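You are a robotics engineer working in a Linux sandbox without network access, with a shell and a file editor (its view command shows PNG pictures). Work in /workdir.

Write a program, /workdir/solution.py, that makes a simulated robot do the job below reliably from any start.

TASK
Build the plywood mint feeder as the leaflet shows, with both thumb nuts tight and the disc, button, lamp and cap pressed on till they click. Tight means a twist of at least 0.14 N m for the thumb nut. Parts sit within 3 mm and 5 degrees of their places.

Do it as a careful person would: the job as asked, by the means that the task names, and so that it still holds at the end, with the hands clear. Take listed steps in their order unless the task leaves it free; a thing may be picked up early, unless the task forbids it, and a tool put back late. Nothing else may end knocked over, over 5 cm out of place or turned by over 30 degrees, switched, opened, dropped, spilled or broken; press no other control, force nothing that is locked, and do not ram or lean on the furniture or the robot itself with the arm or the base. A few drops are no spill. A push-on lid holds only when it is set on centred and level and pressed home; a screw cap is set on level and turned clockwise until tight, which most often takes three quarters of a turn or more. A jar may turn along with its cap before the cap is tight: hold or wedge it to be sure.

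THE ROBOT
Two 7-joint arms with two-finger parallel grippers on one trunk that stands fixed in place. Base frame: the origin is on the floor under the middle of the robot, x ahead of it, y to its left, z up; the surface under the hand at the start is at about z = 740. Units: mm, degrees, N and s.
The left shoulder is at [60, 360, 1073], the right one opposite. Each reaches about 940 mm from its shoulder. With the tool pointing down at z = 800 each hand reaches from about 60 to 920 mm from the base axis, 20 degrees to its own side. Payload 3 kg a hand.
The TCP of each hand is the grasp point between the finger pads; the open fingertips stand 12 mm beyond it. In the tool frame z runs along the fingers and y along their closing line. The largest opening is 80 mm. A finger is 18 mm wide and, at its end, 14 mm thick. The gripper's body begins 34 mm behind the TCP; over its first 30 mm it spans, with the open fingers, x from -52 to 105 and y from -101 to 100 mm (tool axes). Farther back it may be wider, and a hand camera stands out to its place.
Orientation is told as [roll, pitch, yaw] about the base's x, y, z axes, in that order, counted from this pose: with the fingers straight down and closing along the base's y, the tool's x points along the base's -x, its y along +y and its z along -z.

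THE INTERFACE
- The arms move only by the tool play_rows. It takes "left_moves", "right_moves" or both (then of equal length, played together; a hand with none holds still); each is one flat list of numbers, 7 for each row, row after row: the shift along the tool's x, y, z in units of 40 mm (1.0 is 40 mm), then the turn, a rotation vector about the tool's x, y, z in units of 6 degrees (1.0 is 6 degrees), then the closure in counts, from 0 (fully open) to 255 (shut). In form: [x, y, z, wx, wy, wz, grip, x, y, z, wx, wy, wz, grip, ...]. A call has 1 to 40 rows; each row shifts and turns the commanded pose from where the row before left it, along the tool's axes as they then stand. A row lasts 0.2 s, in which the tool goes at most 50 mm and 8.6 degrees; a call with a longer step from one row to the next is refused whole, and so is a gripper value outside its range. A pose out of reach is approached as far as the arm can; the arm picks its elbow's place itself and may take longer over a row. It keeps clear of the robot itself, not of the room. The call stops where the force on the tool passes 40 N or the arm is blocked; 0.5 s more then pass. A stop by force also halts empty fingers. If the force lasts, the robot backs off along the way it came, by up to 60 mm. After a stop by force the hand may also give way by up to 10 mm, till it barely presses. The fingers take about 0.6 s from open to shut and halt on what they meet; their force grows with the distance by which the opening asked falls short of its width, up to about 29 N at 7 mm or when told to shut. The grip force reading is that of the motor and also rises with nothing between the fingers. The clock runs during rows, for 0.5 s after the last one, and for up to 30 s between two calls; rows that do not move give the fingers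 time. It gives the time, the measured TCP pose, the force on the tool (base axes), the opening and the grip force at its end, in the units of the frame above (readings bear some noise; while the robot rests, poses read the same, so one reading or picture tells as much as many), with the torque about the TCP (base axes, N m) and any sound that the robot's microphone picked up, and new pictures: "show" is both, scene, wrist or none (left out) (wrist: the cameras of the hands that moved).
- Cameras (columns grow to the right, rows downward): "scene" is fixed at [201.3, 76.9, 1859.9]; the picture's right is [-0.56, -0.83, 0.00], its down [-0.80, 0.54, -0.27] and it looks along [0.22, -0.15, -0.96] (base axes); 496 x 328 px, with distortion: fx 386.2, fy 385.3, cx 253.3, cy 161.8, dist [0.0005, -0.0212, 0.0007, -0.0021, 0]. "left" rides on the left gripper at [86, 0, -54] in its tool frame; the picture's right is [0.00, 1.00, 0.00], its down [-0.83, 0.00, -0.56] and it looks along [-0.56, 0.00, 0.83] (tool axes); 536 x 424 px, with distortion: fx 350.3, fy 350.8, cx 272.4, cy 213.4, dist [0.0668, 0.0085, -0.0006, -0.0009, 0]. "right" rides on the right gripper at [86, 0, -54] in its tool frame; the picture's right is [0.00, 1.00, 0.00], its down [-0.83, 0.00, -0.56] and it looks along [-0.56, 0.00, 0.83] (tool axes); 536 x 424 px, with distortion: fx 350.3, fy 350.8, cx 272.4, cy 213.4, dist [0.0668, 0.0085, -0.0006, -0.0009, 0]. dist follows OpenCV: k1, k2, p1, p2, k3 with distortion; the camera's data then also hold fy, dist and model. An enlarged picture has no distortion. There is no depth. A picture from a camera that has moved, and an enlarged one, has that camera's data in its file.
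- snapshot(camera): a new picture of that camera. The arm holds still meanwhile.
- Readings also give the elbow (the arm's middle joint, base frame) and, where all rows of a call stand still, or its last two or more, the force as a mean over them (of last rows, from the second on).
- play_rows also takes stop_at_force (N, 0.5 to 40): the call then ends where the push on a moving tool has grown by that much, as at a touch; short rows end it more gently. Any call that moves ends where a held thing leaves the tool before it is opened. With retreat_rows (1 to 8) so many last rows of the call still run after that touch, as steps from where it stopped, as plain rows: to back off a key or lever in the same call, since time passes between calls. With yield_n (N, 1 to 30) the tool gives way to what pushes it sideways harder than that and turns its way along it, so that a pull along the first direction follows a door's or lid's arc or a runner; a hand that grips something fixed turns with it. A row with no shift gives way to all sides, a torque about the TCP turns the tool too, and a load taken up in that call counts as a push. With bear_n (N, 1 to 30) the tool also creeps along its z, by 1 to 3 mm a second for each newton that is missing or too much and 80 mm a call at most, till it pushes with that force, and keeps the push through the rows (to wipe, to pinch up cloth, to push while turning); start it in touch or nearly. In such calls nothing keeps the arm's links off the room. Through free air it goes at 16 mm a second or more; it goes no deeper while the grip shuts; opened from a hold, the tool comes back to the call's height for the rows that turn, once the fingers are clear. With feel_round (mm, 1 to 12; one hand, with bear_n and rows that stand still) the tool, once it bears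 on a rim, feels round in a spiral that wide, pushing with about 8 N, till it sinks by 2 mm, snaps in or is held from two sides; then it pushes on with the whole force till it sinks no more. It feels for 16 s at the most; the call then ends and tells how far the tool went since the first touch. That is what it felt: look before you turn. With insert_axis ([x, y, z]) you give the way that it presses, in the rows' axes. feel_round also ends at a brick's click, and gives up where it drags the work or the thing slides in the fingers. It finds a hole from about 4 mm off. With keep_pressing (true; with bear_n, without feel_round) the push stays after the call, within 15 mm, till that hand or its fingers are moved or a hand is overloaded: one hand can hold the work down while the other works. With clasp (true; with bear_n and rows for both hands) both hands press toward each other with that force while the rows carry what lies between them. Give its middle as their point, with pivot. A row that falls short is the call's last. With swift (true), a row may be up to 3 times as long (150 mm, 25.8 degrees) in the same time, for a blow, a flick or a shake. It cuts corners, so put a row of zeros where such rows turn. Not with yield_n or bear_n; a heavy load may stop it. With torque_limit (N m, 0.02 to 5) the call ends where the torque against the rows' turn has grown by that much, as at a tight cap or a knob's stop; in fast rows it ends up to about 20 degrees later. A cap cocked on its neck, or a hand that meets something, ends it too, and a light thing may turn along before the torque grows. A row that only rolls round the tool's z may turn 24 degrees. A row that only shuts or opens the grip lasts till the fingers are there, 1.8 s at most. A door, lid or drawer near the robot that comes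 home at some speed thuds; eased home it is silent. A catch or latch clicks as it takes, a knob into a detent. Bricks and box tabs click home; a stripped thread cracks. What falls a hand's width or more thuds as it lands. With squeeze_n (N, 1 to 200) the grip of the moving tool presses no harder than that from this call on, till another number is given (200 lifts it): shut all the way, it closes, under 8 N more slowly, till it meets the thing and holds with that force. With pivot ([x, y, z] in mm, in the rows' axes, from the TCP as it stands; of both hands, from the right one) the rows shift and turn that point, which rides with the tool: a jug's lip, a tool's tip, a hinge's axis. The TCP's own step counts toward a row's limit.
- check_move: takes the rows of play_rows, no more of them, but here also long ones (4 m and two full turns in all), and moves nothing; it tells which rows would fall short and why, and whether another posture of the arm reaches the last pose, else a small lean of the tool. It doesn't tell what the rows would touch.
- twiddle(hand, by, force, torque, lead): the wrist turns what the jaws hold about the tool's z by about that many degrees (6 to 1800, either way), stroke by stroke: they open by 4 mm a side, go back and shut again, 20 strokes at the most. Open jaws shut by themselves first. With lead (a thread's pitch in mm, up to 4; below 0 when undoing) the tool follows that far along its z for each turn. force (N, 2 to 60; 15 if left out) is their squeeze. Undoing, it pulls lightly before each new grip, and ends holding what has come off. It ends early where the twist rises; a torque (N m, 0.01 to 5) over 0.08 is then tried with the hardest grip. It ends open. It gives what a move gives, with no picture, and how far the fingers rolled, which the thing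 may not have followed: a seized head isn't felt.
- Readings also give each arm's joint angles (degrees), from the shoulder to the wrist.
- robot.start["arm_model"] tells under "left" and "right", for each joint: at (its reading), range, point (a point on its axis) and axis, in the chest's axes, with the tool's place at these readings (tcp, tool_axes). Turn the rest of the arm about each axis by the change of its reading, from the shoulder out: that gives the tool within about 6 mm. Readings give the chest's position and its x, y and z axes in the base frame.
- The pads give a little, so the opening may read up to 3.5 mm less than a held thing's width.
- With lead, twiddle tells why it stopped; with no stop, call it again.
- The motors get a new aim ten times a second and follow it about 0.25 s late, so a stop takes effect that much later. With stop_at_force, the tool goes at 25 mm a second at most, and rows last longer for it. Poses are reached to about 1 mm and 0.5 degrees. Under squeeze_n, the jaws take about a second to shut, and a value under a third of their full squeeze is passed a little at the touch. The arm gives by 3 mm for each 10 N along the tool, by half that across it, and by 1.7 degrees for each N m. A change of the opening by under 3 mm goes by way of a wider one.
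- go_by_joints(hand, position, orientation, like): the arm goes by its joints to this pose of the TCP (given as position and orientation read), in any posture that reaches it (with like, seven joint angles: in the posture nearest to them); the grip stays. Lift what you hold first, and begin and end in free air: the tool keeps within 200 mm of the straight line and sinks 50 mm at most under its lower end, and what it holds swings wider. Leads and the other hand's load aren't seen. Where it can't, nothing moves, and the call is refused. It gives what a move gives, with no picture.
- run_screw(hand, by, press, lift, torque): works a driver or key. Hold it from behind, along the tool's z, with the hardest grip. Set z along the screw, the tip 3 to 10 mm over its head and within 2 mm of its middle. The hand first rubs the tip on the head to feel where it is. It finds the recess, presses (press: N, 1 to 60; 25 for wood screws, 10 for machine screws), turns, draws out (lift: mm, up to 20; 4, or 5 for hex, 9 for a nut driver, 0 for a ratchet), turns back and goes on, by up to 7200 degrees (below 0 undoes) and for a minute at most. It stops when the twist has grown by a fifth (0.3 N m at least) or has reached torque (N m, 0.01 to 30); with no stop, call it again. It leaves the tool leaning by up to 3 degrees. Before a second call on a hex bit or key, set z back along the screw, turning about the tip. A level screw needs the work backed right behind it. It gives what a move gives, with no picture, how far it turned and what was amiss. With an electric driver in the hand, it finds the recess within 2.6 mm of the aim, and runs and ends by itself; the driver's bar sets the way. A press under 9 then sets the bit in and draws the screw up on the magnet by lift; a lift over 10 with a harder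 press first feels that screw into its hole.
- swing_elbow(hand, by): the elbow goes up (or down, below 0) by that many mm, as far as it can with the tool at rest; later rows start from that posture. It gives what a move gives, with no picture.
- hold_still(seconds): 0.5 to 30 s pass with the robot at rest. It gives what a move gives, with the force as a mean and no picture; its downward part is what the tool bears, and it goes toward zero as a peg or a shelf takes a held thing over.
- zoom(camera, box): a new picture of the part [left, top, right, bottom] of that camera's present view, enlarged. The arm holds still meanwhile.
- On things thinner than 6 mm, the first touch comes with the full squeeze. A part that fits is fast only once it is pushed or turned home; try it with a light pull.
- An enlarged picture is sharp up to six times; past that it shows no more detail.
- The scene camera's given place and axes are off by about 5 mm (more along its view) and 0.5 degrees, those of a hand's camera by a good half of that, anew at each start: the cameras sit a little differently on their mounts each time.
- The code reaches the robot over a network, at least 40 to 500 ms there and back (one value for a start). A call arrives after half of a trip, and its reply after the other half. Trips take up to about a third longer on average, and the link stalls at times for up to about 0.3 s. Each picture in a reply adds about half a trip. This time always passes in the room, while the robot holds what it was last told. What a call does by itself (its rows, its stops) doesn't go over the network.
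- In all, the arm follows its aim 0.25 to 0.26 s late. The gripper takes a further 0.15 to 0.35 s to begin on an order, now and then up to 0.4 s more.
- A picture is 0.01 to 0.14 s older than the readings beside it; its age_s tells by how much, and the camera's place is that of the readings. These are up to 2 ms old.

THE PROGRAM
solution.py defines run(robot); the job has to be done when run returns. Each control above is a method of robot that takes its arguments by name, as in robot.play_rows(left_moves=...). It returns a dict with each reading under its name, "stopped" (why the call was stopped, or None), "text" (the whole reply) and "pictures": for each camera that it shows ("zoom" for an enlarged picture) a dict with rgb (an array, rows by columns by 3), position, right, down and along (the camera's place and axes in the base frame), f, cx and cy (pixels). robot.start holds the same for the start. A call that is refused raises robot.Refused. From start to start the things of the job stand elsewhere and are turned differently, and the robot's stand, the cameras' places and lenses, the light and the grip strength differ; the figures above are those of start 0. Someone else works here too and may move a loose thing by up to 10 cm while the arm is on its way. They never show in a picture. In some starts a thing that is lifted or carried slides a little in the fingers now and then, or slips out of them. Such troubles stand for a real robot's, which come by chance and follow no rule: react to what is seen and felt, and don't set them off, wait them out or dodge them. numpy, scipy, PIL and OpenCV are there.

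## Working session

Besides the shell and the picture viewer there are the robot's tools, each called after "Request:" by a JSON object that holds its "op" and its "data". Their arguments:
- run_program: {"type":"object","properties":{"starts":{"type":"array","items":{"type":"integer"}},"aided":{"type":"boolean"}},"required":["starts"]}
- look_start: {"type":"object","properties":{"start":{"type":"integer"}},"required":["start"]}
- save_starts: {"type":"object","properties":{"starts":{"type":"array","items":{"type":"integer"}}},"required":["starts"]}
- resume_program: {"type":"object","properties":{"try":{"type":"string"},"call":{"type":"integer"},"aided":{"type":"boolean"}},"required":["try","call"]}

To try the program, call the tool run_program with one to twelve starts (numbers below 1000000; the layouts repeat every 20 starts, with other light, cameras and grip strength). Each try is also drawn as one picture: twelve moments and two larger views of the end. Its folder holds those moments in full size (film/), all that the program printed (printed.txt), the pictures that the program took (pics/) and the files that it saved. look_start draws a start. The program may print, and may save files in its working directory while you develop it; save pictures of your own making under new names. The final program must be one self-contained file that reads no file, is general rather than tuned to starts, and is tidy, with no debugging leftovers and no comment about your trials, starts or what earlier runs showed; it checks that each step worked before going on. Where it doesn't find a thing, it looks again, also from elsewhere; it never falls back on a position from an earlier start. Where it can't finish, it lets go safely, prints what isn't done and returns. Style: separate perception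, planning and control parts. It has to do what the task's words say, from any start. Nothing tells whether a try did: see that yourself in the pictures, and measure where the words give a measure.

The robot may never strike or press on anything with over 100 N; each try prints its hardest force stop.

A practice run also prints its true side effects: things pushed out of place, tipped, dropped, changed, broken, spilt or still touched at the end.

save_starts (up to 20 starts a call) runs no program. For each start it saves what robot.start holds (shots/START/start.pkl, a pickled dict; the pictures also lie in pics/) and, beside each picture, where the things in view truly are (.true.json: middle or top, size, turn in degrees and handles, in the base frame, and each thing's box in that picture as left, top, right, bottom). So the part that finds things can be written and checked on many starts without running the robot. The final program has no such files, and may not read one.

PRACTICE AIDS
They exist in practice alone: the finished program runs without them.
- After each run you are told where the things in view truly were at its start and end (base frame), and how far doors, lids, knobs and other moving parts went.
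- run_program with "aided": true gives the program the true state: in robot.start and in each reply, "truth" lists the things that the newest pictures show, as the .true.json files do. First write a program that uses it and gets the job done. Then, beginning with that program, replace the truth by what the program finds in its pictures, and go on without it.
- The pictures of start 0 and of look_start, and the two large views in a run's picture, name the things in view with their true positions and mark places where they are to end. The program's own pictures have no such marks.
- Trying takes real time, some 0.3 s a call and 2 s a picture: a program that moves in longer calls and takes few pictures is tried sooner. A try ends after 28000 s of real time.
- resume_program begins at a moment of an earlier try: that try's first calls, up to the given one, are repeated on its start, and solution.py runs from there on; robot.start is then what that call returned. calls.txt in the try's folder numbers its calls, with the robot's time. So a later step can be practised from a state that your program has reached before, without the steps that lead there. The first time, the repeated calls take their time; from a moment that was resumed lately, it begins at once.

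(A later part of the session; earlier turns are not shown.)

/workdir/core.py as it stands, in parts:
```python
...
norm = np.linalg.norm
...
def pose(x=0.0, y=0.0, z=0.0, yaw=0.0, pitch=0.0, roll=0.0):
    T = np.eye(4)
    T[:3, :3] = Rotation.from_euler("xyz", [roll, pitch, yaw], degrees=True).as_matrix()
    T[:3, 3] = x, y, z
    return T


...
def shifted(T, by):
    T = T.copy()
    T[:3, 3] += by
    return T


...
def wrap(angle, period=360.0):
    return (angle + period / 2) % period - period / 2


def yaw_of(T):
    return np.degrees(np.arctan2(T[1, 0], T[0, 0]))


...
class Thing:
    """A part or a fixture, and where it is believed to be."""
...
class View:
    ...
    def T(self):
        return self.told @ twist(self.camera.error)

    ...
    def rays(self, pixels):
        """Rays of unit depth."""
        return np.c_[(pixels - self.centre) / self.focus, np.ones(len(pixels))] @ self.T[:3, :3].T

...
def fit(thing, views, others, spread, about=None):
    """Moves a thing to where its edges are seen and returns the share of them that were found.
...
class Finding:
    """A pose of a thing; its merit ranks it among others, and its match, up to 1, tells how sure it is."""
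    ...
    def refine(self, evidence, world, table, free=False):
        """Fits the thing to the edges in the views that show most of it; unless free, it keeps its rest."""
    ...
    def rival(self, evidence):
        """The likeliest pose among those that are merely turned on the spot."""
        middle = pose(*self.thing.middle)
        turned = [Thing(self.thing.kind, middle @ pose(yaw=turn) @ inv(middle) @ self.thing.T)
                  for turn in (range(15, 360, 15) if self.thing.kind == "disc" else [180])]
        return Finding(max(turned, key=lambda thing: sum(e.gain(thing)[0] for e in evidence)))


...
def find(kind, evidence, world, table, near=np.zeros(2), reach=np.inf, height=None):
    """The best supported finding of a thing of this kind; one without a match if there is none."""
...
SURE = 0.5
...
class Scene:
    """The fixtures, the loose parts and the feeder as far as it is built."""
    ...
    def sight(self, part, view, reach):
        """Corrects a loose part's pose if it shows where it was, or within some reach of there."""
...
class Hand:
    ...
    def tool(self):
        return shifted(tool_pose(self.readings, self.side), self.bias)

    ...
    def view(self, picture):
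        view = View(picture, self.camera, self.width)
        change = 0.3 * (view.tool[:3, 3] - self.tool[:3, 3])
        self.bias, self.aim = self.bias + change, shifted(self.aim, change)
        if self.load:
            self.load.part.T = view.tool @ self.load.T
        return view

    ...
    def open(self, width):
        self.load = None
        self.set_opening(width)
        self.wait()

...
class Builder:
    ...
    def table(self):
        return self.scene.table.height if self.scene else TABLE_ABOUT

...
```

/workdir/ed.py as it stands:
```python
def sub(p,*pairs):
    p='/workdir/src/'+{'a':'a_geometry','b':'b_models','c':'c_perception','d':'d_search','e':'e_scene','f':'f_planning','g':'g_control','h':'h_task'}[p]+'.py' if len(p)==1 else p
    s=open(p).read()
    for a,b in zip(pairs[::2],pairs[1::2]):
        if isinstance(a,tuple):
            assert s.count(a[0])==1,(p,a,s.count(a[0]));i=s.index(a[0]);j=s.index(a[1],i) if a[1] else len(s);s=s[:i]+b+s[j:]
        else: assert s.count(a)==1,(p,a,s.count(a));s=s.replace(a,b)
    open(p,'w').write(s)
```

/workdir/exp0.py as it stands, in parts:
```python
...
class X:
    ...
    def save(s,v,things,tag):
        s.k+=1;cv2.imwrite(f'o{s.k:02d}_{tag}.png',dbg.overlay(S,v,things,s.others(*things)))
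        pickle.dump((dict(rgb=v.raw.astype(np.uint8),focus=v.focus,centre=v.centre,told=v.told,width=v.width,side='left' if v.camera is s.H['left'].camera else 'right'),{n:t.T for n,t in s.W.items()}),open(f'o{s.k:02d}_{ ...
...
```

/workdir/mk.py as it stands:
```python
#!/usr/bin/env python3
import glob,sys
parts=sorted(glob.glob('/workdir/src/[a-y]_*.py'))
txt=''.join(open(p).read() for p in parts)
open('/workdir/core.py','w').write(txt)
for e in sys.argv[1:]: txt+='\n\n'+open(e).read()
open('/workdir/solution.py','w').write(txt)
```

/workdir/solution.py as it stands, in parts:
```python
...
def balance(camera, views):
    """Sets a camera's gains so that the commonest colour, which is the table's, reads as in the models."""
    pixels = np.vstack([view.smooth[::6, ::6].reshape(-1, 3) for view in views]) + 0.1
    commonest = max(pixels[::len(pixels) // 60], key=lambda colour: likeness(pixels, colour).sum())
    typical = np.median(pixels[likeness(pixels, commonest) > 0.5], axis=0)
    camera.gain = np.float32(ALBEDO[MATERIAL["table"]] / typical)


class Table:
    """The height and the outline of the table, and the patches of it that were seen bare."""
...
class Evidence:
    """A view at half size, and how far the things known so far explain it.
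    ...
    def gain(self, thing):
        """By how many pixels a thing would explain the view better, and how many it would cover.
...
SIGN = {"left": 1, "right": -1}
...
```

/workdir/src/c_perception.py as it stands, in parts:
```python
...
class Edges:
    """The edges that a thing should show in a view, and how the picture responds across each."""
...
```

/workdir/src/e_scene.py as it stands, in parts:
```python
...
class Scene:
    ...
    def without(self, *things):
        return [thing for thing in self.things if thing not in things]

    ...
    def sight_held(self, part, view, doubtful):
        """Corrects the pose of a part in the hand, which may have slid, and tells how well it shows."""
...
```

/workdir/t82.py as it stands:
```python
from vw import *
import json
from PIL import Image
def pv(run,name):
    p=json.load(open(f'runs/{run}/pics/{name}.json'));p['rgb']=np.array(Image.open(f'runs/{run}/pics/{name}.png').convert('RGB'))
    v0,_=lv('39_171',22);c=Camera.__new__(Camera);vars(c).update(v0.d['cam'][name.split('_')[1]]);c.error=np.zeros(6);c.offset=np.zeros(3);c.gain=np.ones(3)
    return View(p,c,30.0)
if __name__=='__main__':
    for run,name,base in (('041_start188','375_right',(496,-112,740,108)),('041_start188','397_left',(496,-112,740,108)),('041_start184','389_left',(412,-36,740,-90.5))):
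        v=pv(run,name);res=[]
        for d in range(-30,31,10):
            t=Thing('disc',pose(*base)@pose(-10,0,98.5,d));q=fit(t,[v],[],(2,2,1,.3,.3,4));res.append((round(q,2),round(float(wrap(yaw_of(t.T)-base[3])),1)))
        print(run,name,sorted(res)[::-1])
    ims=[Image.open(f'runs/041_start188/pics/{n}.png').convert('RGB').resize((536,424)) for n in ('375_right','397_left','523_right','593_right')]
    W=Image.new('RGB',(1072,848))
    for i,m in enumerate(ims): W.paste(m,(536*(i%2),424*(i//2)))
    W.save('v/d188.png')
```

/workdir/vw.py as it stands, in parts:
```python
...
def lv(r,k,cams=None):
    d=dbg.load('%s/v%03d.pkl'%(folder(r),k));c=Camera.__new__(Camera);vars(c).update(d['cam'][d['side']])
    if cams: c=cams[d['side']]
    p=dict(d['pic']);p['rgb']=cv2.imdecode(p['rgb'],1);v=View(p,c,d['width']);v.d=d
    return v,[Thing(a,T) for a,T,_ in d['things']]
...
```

View /workdir/v/d188.png

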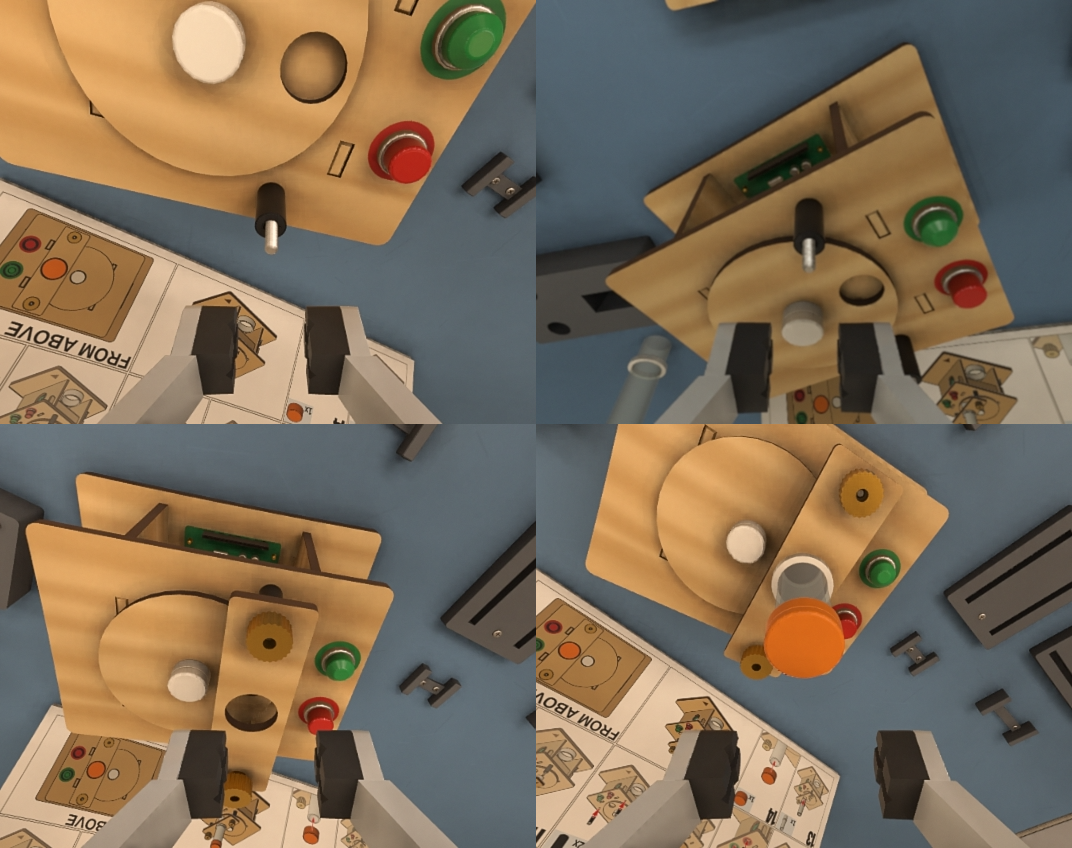

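```bash
cd /workdir; python3 - <<'E'
from ed import sub
sub('e','''        best = Finding(Thing(part.kind, part.T)).refine(evidence, world, self.table)
        if best.edges < SURE:
            other = find(part.kind, evidence, world, self.table, part.middle, reach)
''','''        best = Finding(Thing(part.kind, part.T)).refine(evidence, world, self.table)
        if part.kind == "disc":
            best = max(best, best.rival(evidence).refine(evidence, world, self.table), key=lambda found: found.merit)
        if best.edges < SURE:
            other = find(part.kind, evidence, world, self.table, part.middle, reach)
''')
E
python3 mk.py; diff bak/solution_040.py solution.py; cmp core.py solution.py && echo core-same; awk 'length>120' solution.py | wc -l; python3 -c "import solution; print(solution.run)"
cat > t83.py <<'E'
from t82 import *
import re,time
from multiprocessing import Pool
def job(a):
    f,k,y=a;r=os.path.dirname(f);v,W=lv(r,k);sc=Scene(table(r));sc.things=W
    p=[t for t in W if t.kind=='disc'][0];T=p.T@pose(yaw=wrap(y-yaw_of(p.T)));out=[]
    for d,s in ((0,0),(9,0),(-17,0),(40,0),(170,0),(25,30)):
        p.T=shifted(T@pose(yaw=d),(0,s,0));ok=sc.sight(p,v,110);out.append((ok,abs(wrap(yaw_of(p.T)-y)),norm((p.T-T)[:3,3])))
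    return out
if __name__=='__main__':
    v=pv('041_start184','374_left');sc=Scene(table('39_171'))
    ray=v.rays(np.array([[273.,186.]]))[0];c=v.T[:3,3]+ray*(745-v.T[2,3])/ray[2]
    y0=np.degrees(np.arctan2(-v.tool[1,1],-v.tool[0,1]))
    p=Thing('disc',pose(c[0],c[1],740,y0));sc.things=[p];print('184 picture:',sc.sight(p,v,110),'turn corrected by',round(wrap(yaw_of(p.T)-y0),1))
    J=[]
    for f in sorted(glob.glob('runs/03[469]_start*/log.txt')):
        m=re.findall(r'sight\(disc.*?view(\d+), 110\) -> True \(\S+ \S+ \S+ y(\S+) ',open(f).read())
        if m: J.append((f,int(m[-1][0]),float(m[-1][1])))
    with Pool(2) as P: R=np.array(P.map(job,J),float)
    print(len(R),'found',R[...,0].sum(0),'worst turn',R[...,1].max(0).round(1),'over 5',(R[...,1]>5).sum(0),'worst place',R[...,2].max(0).round(1))
E
timeout 150 python3 t83.py
```

```text
1257a1258,1259
>         if part.kind == "disc":
>             best = max(best, best.rival(evidence).refine(evidence, world, self.table), key=lambda found: found.merit)
core-same
0
<function run at 0x7fd2528a5080>
184 picture: True turn corrected by 1.4
36 found [36. 36. 36. 36. 36. 36.] worst turn [0.1 6.6 0.1 0.1 4.8 0.1] over 5 [ 0 23  0  0  0  0] worst place [2.4 2.4 2.4 2.4 2.4 2.4]
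```

```bash
cd /workdir; python3 - <<'E'
from PIL import Image,ImageDraw
import glob
S=range(182,194);W=Image.new('RGB',(400*4,316*3))
for i,s in enumerate(S):
    f=sorted(glob.glob(f'runs/041_start{s}/pics/*.png'))[-1];im=Image.open(f).convert('RGB').resize((400,316));ImageDraw.Draw(im).text((5,5),str(s),fill='yellow');W.paste(im,(400*(i%4),316*(i//4)))
W.save('v/ends.png')
E
```

```text
(no output)
```

View /workdir/v/ends.png

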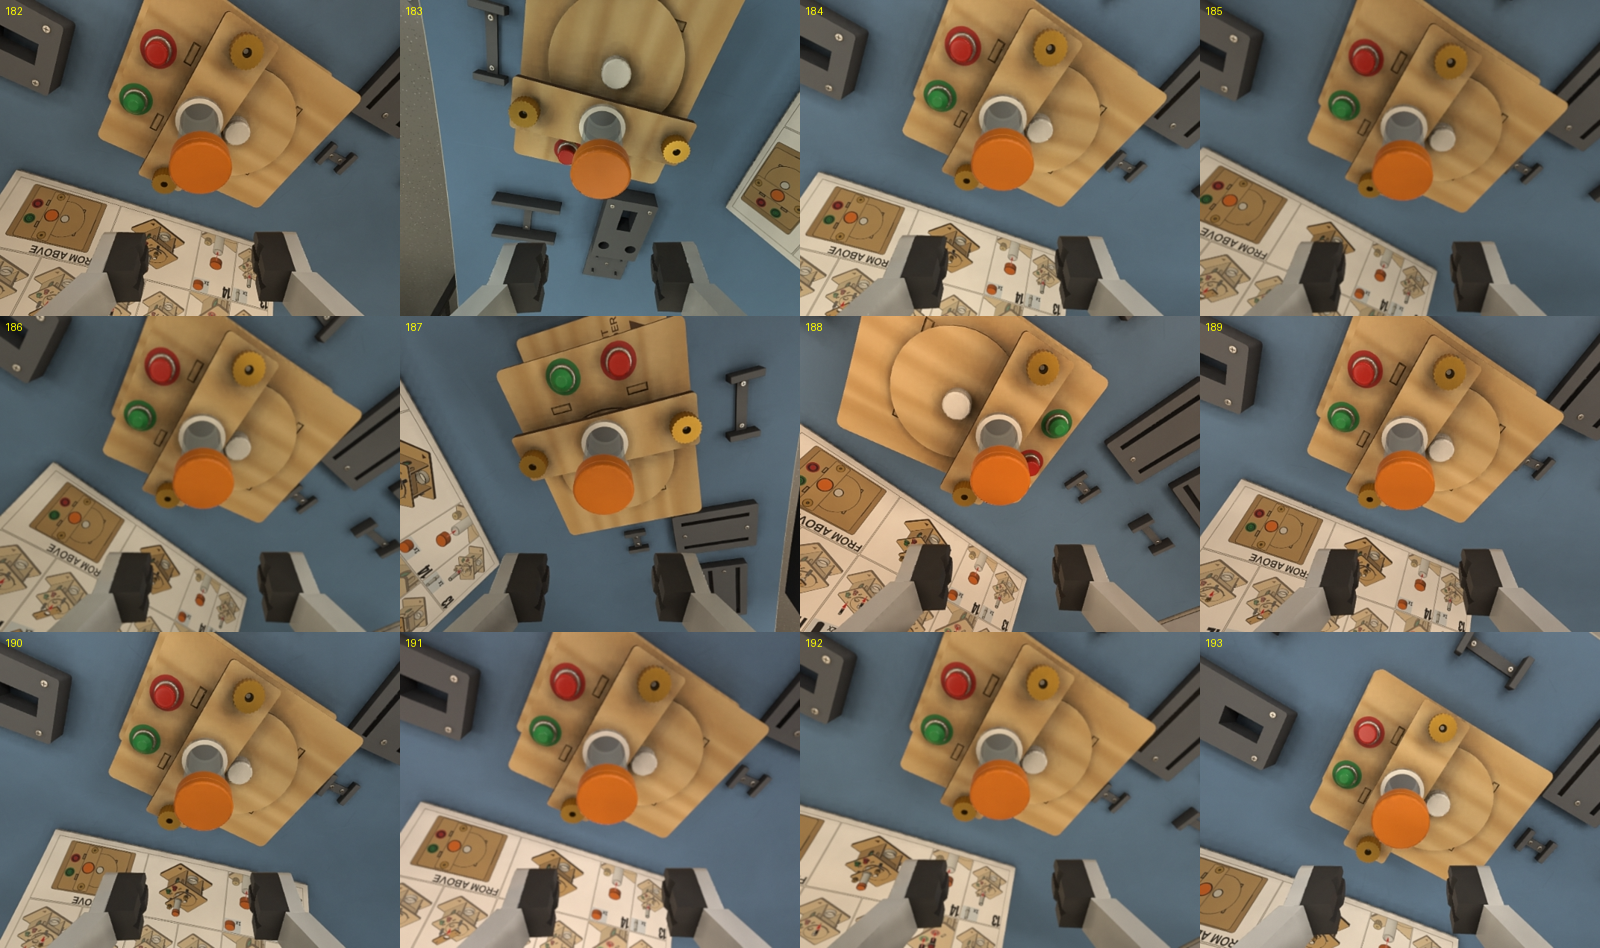

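```bash
cd /workdir; python3 - <<'E'
from ed import sub
sub('d','''    def rival(self, evidence):''','''    def rival(self, evidence, step=15):''','''for turn in (range(15, 360, 15) if self.thing.kind == "disc" else [180])]''','''for turn in (range(step, 360, step) if self.thing.kind == "disc" else [180])]''')
sub('e','''            best = max(best, best.rival(evidence).refine(evidence, world, self.table), key=lambda found: found.merit)
''','''            turned = best.rival(evidence, 3).refine(evidence, world, self.table)
            best = max(best, turned, key=lambda finding: finding.merit)
''')
E
python3 mk.py; diff bak/solution_040.py solution.py; awk 'length>120' solution.py | wc -l
cat > t84.py <<'E'
from t82 import *
import time
run='041_start184'
names=[f'{n:03d}_{s}' for n in (1,2,3,5,6,8) for s in SIGN]
cams={}
def own(name):
    v=pv(run,name);v.camera=cams.setdefault(name.split('_')[1],v.camera);return v
views=[own(n) for n in names]
for s,c in cams.items(): balance(c,[v for v in views if v.camera is c])
sc=Scene(Table(views,740.));v=own('374_left')
ray=v.rays(np.array([[273.,186.]]))[0];c=v.T[:3,3]+ray*(745-v.T[2,3])/ray[2]
y0=np.degrees(np.arctan2(-v.tool[1,1],-v.tool[0,1]))
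p=Thing('disc',pose(c[0],c[1],740,y0));sc.things=[p]
ray=v.rays(np.array([[189.,208.]]))[0];h=v.T[:3,3]+ray*(745-v.T[2,3])/ray[2]
ev=[Evidence(v,[],sc.table)];a=Finding(Thing('disc',p.T)).refine(ev,[],sc.table)
print('pocket by pixel',round(wrap(np.degrees(np.arctan2(*(h-a.thing.T[:3,3])[1::-1]))-y0),1),'old:',round(wrap(yaw_of(a.thing.T)-y0),1),round(a.edges,2))
print([(d,round(float(ev[0].gain(Thing('disc',a.thing.T@pose(yaw=d)))[0]))) for d in range(-6,31,3)])
t=time.process_time();print('new:',sc.sight(p,v,110),round(wrap(yaw_of(p.T)-y0),1),'cpu',round(time.process_time()-t,2))
E
timeout 60 python3 t84.py; sed -i 's/((0,0),(9,0),(-17,0),(40,0),(170,0),(25,30))/((0,0),(5,0),(9,0),(-17,0),(170,0),(25,30))/' t83.py; timeout 170 python3 t83.py | tail -1
```

```text
1069c1069
<     def rival(self, evidence):
---
>     def rival(self, evidence, step=15):
1073c1073
<                   for turn in (range(15, 360, 15) if self.thing.kind == "disc" else [180])]
---
>                   for turn in (range(step, 360, step) if self.thing.kind == "disc" else [180])]
1257a1258,1260
>         if part.kind == "disc":
>             turned = best.rival(evidence, 3).refine(evidence, world, self.table)
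>             best = max(best, turned, key=lambda finding: finding.merit)
0
pocket by pixel -0.3 old: 1.6 0.39
[(-6, 7242), (-3, 7361), (0, 7445), (3, 7368), (6, 7263), (9, 7168), (12, 7092), (15, 7014), (18, 6946), (21, 6882), (24, 6827), (27, 6778), (30, 6740)]
new: True 1.4 cpu 3.92
184 picture: True turn corrected by 1.4
```

```bash
cd /workdir; cat > t85.py <<'E'
from t82 import *
run='041_start184'
for name,px,z in (('381_left',(1232-1072,355),None),('389_left',(199,659-424),843.5)):
    v=pv(run,name);tool=v.tool
    print(name,'tool',np.round(tool[:3,3],1),'closing line heading',round(np.degrees(np.arctan2(-tool[1,1],-tool[0,1])),1))
    res=[]
    for d in range(-24,25,6):
        y0=np.degrees(np.arctan2(-tool[1,1],-tool[0,1]))
        T=pose(*tool[:2,3],tool[2,3]-16,y0+d) if z is None else pose(412,-36,740,-90.5)@pose(-10,0,98.5,d)
        t=Thing('disc',T);q=fit(t,[v],[],(2,2,2,.5,.5,4));res.append((round(float(q),2),round(float(yaw_of(t.T)),1)))
    print(sorted(res)[::-1])
E
timeout 40 python3 t85.py; for s in 182 183 184 185; do python3 - $s <<'E'
import sys
L=[l.split() for l in open(f'/workdir/runs/041_start{sys.argv[1]}/calls.txt') if l[0].isdigit()]
z=[i for i,l in enumerate(L) if l[-1]=='zoom']
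i=z[-8];print(sys.argv[1],[(l[-1][:4],round(float(l[1])-float(p[1]),1)) for p,l in zip(L[i-1:i+14],L[i:i+15])])
E
done; grep -h -A14 "> insert" runs/039_start1{70,72}/log.txt | grep -c feel_round
```

```text
381_left tool [410.9 -26.9 913. ] closing line heading -91.2
[(0.56, -73.5), (0.55, -73.5), (0.55, -73.5), (0.47, -82.7), (0.44, -89.4), (0.44, -97.9), (0.43, -103.8), (0.43, -109.5), (0.42, -115.8)]
389_left tool [410.2 -27.9 918.1] closing line heading -91.0
[(0.35, -73.4), (0.34, -73.3), (0.34, -73.4), (0.27, -90.2), (0.27, -96.6), (0.27, -108.7), (0.27, -115.0), (0.26, -101.5), (0.25, -83.7)]
182 [('zoom', 0.1), ('snap', 0.2), ('play', 2.7), ('play', 0.8), ('play', 1.7), ('play', 0.8), ('play', 0.8), ('play', 0.7), ('play', 1.8), ('play', 0.7), ('play', 0.8), ('play', 0.8), ('play', 1.8), ('play', 1.5), ('play', 2.0)]
183 [('zoom', 0.5), ('snap', 0.8), ('play', 3.1), ('play', 1.2), ('play', 1.2), ('play', 2.0), ('play', 1.2), ('play', 1.1), ('play', 2.9), ('play', 1.5), ('play', 2.2), ('snap', 0.5), ('play', 8.1), ('chec', 0.5), ('play', 5.9)]
184 [('zoom', 0.2), ('snap', 0.2), ('play', 1.6), ('play', 0.8), ('play', 5.2), ('play', 1.3), ('play', 1.8), ('snap', 0.3), ('chec', 0.7), ('play', 4.3), ('snap', 0.1), ('play', 2.4), ('play', 0.8), ('play', 3.0), ('play', 1.2)]
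185 [('zoom', 0.1), ('snap', 0.1), ('play', 1.6), ('play', 0.8), ('play', 0.8), ('play', 5.3), ('play', 1.3), ('play', 1.8), ('snap', 0.0), ('chec', 1.9), ('play', 7.2), ('snap', 0.1), ('play', 2.2), ('play', 0.8), ('play', 0.7)]
0
```

```bash
cd /workdir; cp bak/src_040/d_search.py bak/src_040/e_scene.py src/; python3 - <<'E'
from ed import sub
sub('e','''                    best, part.T = quality, seen.T
        return best

''','''                    best, part.T = quality, seen.T
        if part.kind == "disc":
            self.sight_pocket(part, view)
        return best

    def sight_pocket(self, disc, view):
        """Corrects the turn of the disc in the hand, whose round hub may roll between the pads."""
        turned = [Thing(disc.kind, disc.T @ pose(yaw=turn)) for turn in sorted(range(-42, 43, 6), key=abs)]
        qualities = [fit(seen, [view], self.without(disc), (0.3, 0.3, 0.15, 0.3, 0.3, 3), view.tool) for seen in turned]
        if max(qualities) > qualities[0] + 0.04:
            disc.T = turned[np.argmax(qualities)].T

''')
E
python3 mk.py; diff bak/solution_040.py solution.py; awk 'length>120' solution.py | wc -l
cat > t86.py <<'E'
from t82 import *
import re,time
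from multiprocessing import Pool
def job(a):
    f,k,y=a;r=os.path.dirname(f);v,W=lv(r,k);sc=Scene.__new__(Scene);sc.things=W
    p=[t for t in W if t.kind=='disc'][0];T=p.T@pose(yaw=wrap(y-yaw_of(p.T)));out=[]
    for d in (0,9,-17):
        p.T=T@pose(yaw=d);q=sc.sight_held(p,v,False);out+=[q,wrap(yaw_of(p.T)-y),norm((p.T-T)[:3,3])]
    return r[5:],out
if __name__=='__main__':
    t=time.time()
    v=pv('041_start184','381_left');v0,_=lv('39_171',22);sc=Scene.__new__(Scene)
    p=Thing('disc',pose(*v.tool[:2,3],v.tool[2,3]-16,-91.2));sc.things=[p];fit(p,[v],[],(2,2,2,.5,.5,.01));q=sc.sight_held(p,v,False);print('184 held:',round(q,2),round(yaw_of(p.T),1),'(truly -73.5)',round(time.time()-t,1),flush=True)
    J=[]
    for f in sorted(glob.glob('runs/03[469]_start*/log.txt')):
        m=re.findall(r'sight_held\(disc.*?view(\d+), \w+\) -> \S+ \(\S+ \S+ \S+ y(\S+) ',open(f).read())
        if m: J.append((f,int(m[-1][0]),float(m[-1][1])))
    print(len(J))
    with Pool(2) as P:
        for o in P.imap(job,J):
            print(o[0],' '.join('%6.2f'%x for x in o[1]),flush=True)
E
timeout 120 python3 t86.py
```

```text
1318a1319,1320
>         if part.kind == "disc":
>             self.sight_pocket(part, view)
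1319a1322,1328
> 
>     def sight_pocket(self, disc, view):
>         """Corrects the turn of the disc in the hand, whose round hub may roll between the pads."""
>         turned = [Thing(disc.kind, disc.T @ pose(yaw=turn)) for turn in sorted(range(-42, 43, 6), key=abs)]
>         qualities = [fit(seen, [view], self.without(disc), (0.3, 0.3, 0.15, 0.3, 0.3, 3), view.tool) for seen in turned]
>         if max(qualities) > qualities[0] + 0.04:
>             disc.T = turned[np.argmax(qualities)].T
0
184 held: 0.45 -73.5 (truly -73.5) 2.0
36
034_start139   0.94  -0.01   0.71   0.81   0.07   0.74   0.77  -0.08   0.72
034_start144   0.90  -0.04   0.71   0.79  -0.17   0.76   0.77   0.27   0.75
034_start146   0.91   0.00   0.40   0.81  -0.03   0.41   0.79  -0.06   0.42
034_start147   0.89  -0.02   0.70   0.75  -0.08   0.73   0.71   0.01   0.74
034_start148   0.94  -0.01   0.20   0.80  -0.10   0.22   0.79  -0.05   0.21
034_start149   0.88  -0.02   1.04   0.88   8.88   1.04   0.78  -0.03   1.04
034_start150   0.85  -0.24   0.58   0.73  -0.06   0.68   0.71   0.16   0.69
034_start151   0.91   0.36   2.06   0.79   0.53   2.08   0.75   0.53   2.08
034_start152   0.93  -0.03   0.46   0.82  -0.14   0.47   0.78  -0.11   0.47
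034_start153   0.90  -0.09   0.91   0.79  -0.28   0.94   0.76  -0.23   0.94
034_start154   0.90  -0.05   0.27   0.78  -0.03   0.31   0.75  -0.06   0.31
034_start155   0.89  -0.08   0.58   0.74  -0.00   0.62   0.70  -0.06   0.62
036_start156   0.94  -0.02   0.35   0.84   0.00   0.36   0.80  -0.01   0.37
036_start157   0.91   0.08   0.87   0.80   0.06   0.91   0.70   0.23   0.91
036_start159   0.91   0.05   0.53   0.82   0.10   0.55   0.79   0.32   0.56
036_start160   0.81   0.66   0.56   0.73   1.76   0.80   0.75   2.08   0.84
036_start161   0.93  -0.05   0.38   0.79   0.07   0.39   0.80   0.01   0.39
036_start162   0.91   0.02   0.91   0.82  -0.42   0.96   0.78  -0.34   0.95
036_start163   0.80  -0.14   0.66   0.74  45.23   0.70   0.72   0.07   0.79
036_start164   0.87  -0.02   0.69   0.75   0.18   0.76   0.69   0.18   0.75
036_start165   0.86  -0.08   0.61   0.74   0.12   0.67   0.69   0.08   0.67
036_start166   0.92   0.04   0.91   0.80   0.22   0.96   0.73  -0.00   0.91
036_start167   0.80  -0.39   1.12   0.73  44.73   1.13   0.71  -0.04   1.19
036_start169   0.91   0.02   0.32   0.88   8.78   0.31   0.81  -0.03   0.35
039_start168   0.95   0.07   0.51   0.77   8.71   0.37   0.76  -0.10   0.56
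039_start170   0.93   0.03   0.47   0.78  -0.06   0.47   0.77   0.03   0.47
039_start171   0.85  -0.09   0.94   0.72  -0.11   1.00   0.71  -0.13   1.01
039_start172   0.94  -0.01   1.34   0.77  -0.11   1.36   0.76  -0.07   1.36
039_start173   0.92   0.01   0.73   0.79  -0.08   0.74   0.78   0.18   0.72
039_start174   0.83   0.00   0.74   0.70  -0.05   0.78   0.65   0.06   0.90
039_start175   0.90   0.03   1.63   0.79   0.21   1.65   0.76   0.08   1.64
039_start176   0.92  -0.03   0.81   0.80  45.93   0.83   0.76  -0.06   0.84
039_start177   0.91   0.24   0.92   0.79   0.43   0.91   0.78   0.40   0.91
```

```bash
cd /workdir; python3 - <<'E'
from ed import sub
sub('e','''        turned = [Thing(disc.kind, disc.T @ pose(yaw=turn)) for turn in sorted(range(-42, 43, 6), key=abs)]
        qualities = [fit(seen, [view], self.without(disc), (0.3, 0.3, 0.15, 0.3, 0.3, 3), view.tool) for seen in turned]
        if max(qualities) > qualities[0] + 0.04:
            disc.T = turned[np.argmax(qualities)].T
''','''        others = self.without(disc)
        turned = [Thing(disc.kind, disc.T @ pose(yaw=turn)) for turn in sorted(range(-42, 43, 6), key=abs)]
        shares = np.array([fit(seen, [view], others, (0.3, 0.3, 0.15, 0.3, 0.3, 3), view.tool) for seen in turned])
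        amounts = shares * [Edges(view, seen, others, 0.6).weight.sum() for seen in turned]
        best = amounts.argmax()
        if amounts[best] > 1.04 * amounts[0] and shares[best] > shares[0] + 0.04:
            disc.T = turned[best].T
''')
E
python3 mk.py; awk 'length>120' solution.py | wc -l; grep -n "^class Edges" -A34 src/c_perception.py | cut -d- -f2-; timeout 190 python3 t86.py > o86.txt; head -2 o86.txt; python3 - <<'E'
import numpy as np
R=np.array([l.split()[1:] for l in open('/workdir/o86.txt') if l.startswith('03')],float)
print(len(R))
for n,c in (('0',1),('9',4),('-17',7)): print(n,'within 3 deg:',(abs(R[:,c])<3).sum(),'others',R[abs(R[:,c])>=3,c],'worst',abs(R[:,c]).max())
E
```

```text
0
100:class Edges:
    """The edges that a thing should show in a view, and how the picture responds across each."""

    STEP = 0.5

    def __init__(self, view, thing, others, reach):
        self.view = view
        eye = view.T[:3, 3]
        scale = view.focus[0] / norm(thing.T[:3, 3] - eye)
        points, directions = [], []
        for solid in thing.solids:
            if solid.exact:
                step = max(4 / scale, thing.radius / 60)
                p, d = solid.edges(apply(inv(thing.T @ solid.at), eye), step)
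                points.append(apply(solid.at, p))
                directions.append(d @ solid.at[:3, :3].T)
        points, directions = np.vstack(points), np.vstack(directions)
        world = apply(thing.T, points)
        pixels = view.project(world)
        along = view.project(apply(thing.T, points + 0.1 * directions)) - pixels
        keep = view.inside(pixels, 4) & (norm(along, axis=1) > 0.015 * scale)
        points, world, pixels, across = points[keep], world[keep], pixels[keep], unit(along[keep])[:, ::-1] * [1, -1]
        depth = apply(inv(view.T), world)[:, 2]
        sides = np.vstack([pixels + k * across for k in (-1.3, 1.3, -0.2, 0.2)])
        far, material, colour, _ = (a.reshape(4, len(pixels), *a.shape[1:])
                                    for a in view.render(sides, [thing, *others]))
        weights, contrast = self.telling_colour(colour[0], colour[1])
        keep = ((far[2:].max(0) > depth - 0.7) & (far[2:].min(0) < depth + 0.7 + 2 / scale)
                & (material != MATERIAL["hand"]).all(0) & (contrast > 1.6))
        self.points, self.pixels, self.across = points[keep], pixels[keep], across[keep]
        self.materials = material[:2, keep].T
        self.weight = np.minimum(contrast[keep] / 6, 1)
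        self.scale = view.focus[0] / depth[keep]
        self.half = int(min(reach * scale + 3, 120) / self.STEP)
        self.response = self.respond(weights[keep]) if keep.any() else np.zeros((0, 2 * self.half + 1))
184 held: 0.45 -73.5 (truly -73.5) 2.1
36
36
0 within 3 deg: 36 others [] worst 0.66
9 within 3 deg: 33 others [8.88 8.78 8.71] worst 8.88
-17 within 3 deg: 36 others [] worst 2.08
```

```bash
cd /workdir; diff runs/041_start193/solution.py solution.py; python3 -m py_compile solution.py && (cd /tmp && python3 -c "
import runpy; print(runpy.run_path('/workdir/solution.py')['run'])"); grep -c -i -E "pickle|truth|_log\(|development" solution.py; cp solution.py bak/solution_final.py; cp -r src bak/src_final
```

```text
1318a1319,1320
>         if part.kind == "disc":
>             self.sight_pocket(part, view)
1319a1322,1331
> 
>     def sight_pocket(self, disc, view):
>         """Corrects the turn of the disc in the hand, whose round hub may roll between the pads."""
>         others = self.without(disc)
>         turned = [Thing(disc.kind, disc.T @ pose(yaw=turn)) for turn in sorted(range(-42, 43, 6), key=abs)]
>         shares = np.array([fit(seen, [view], others, (0.3, 0.3, 0.15, 0.3, 0.3, 3), view.tool) for seen in turned])
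>         amounts = shares * [Edges(view, seen, others, 0.6).weight.sum() for seen in turned]
>         best = amounts.argmax()
>         if amounts[best] > 1.04 * amounts[0] and shares[best] > shares[0] + 0.04:
>             disc.T = turned[best].T
<function run at 0x7f083fc39a80>
0
```

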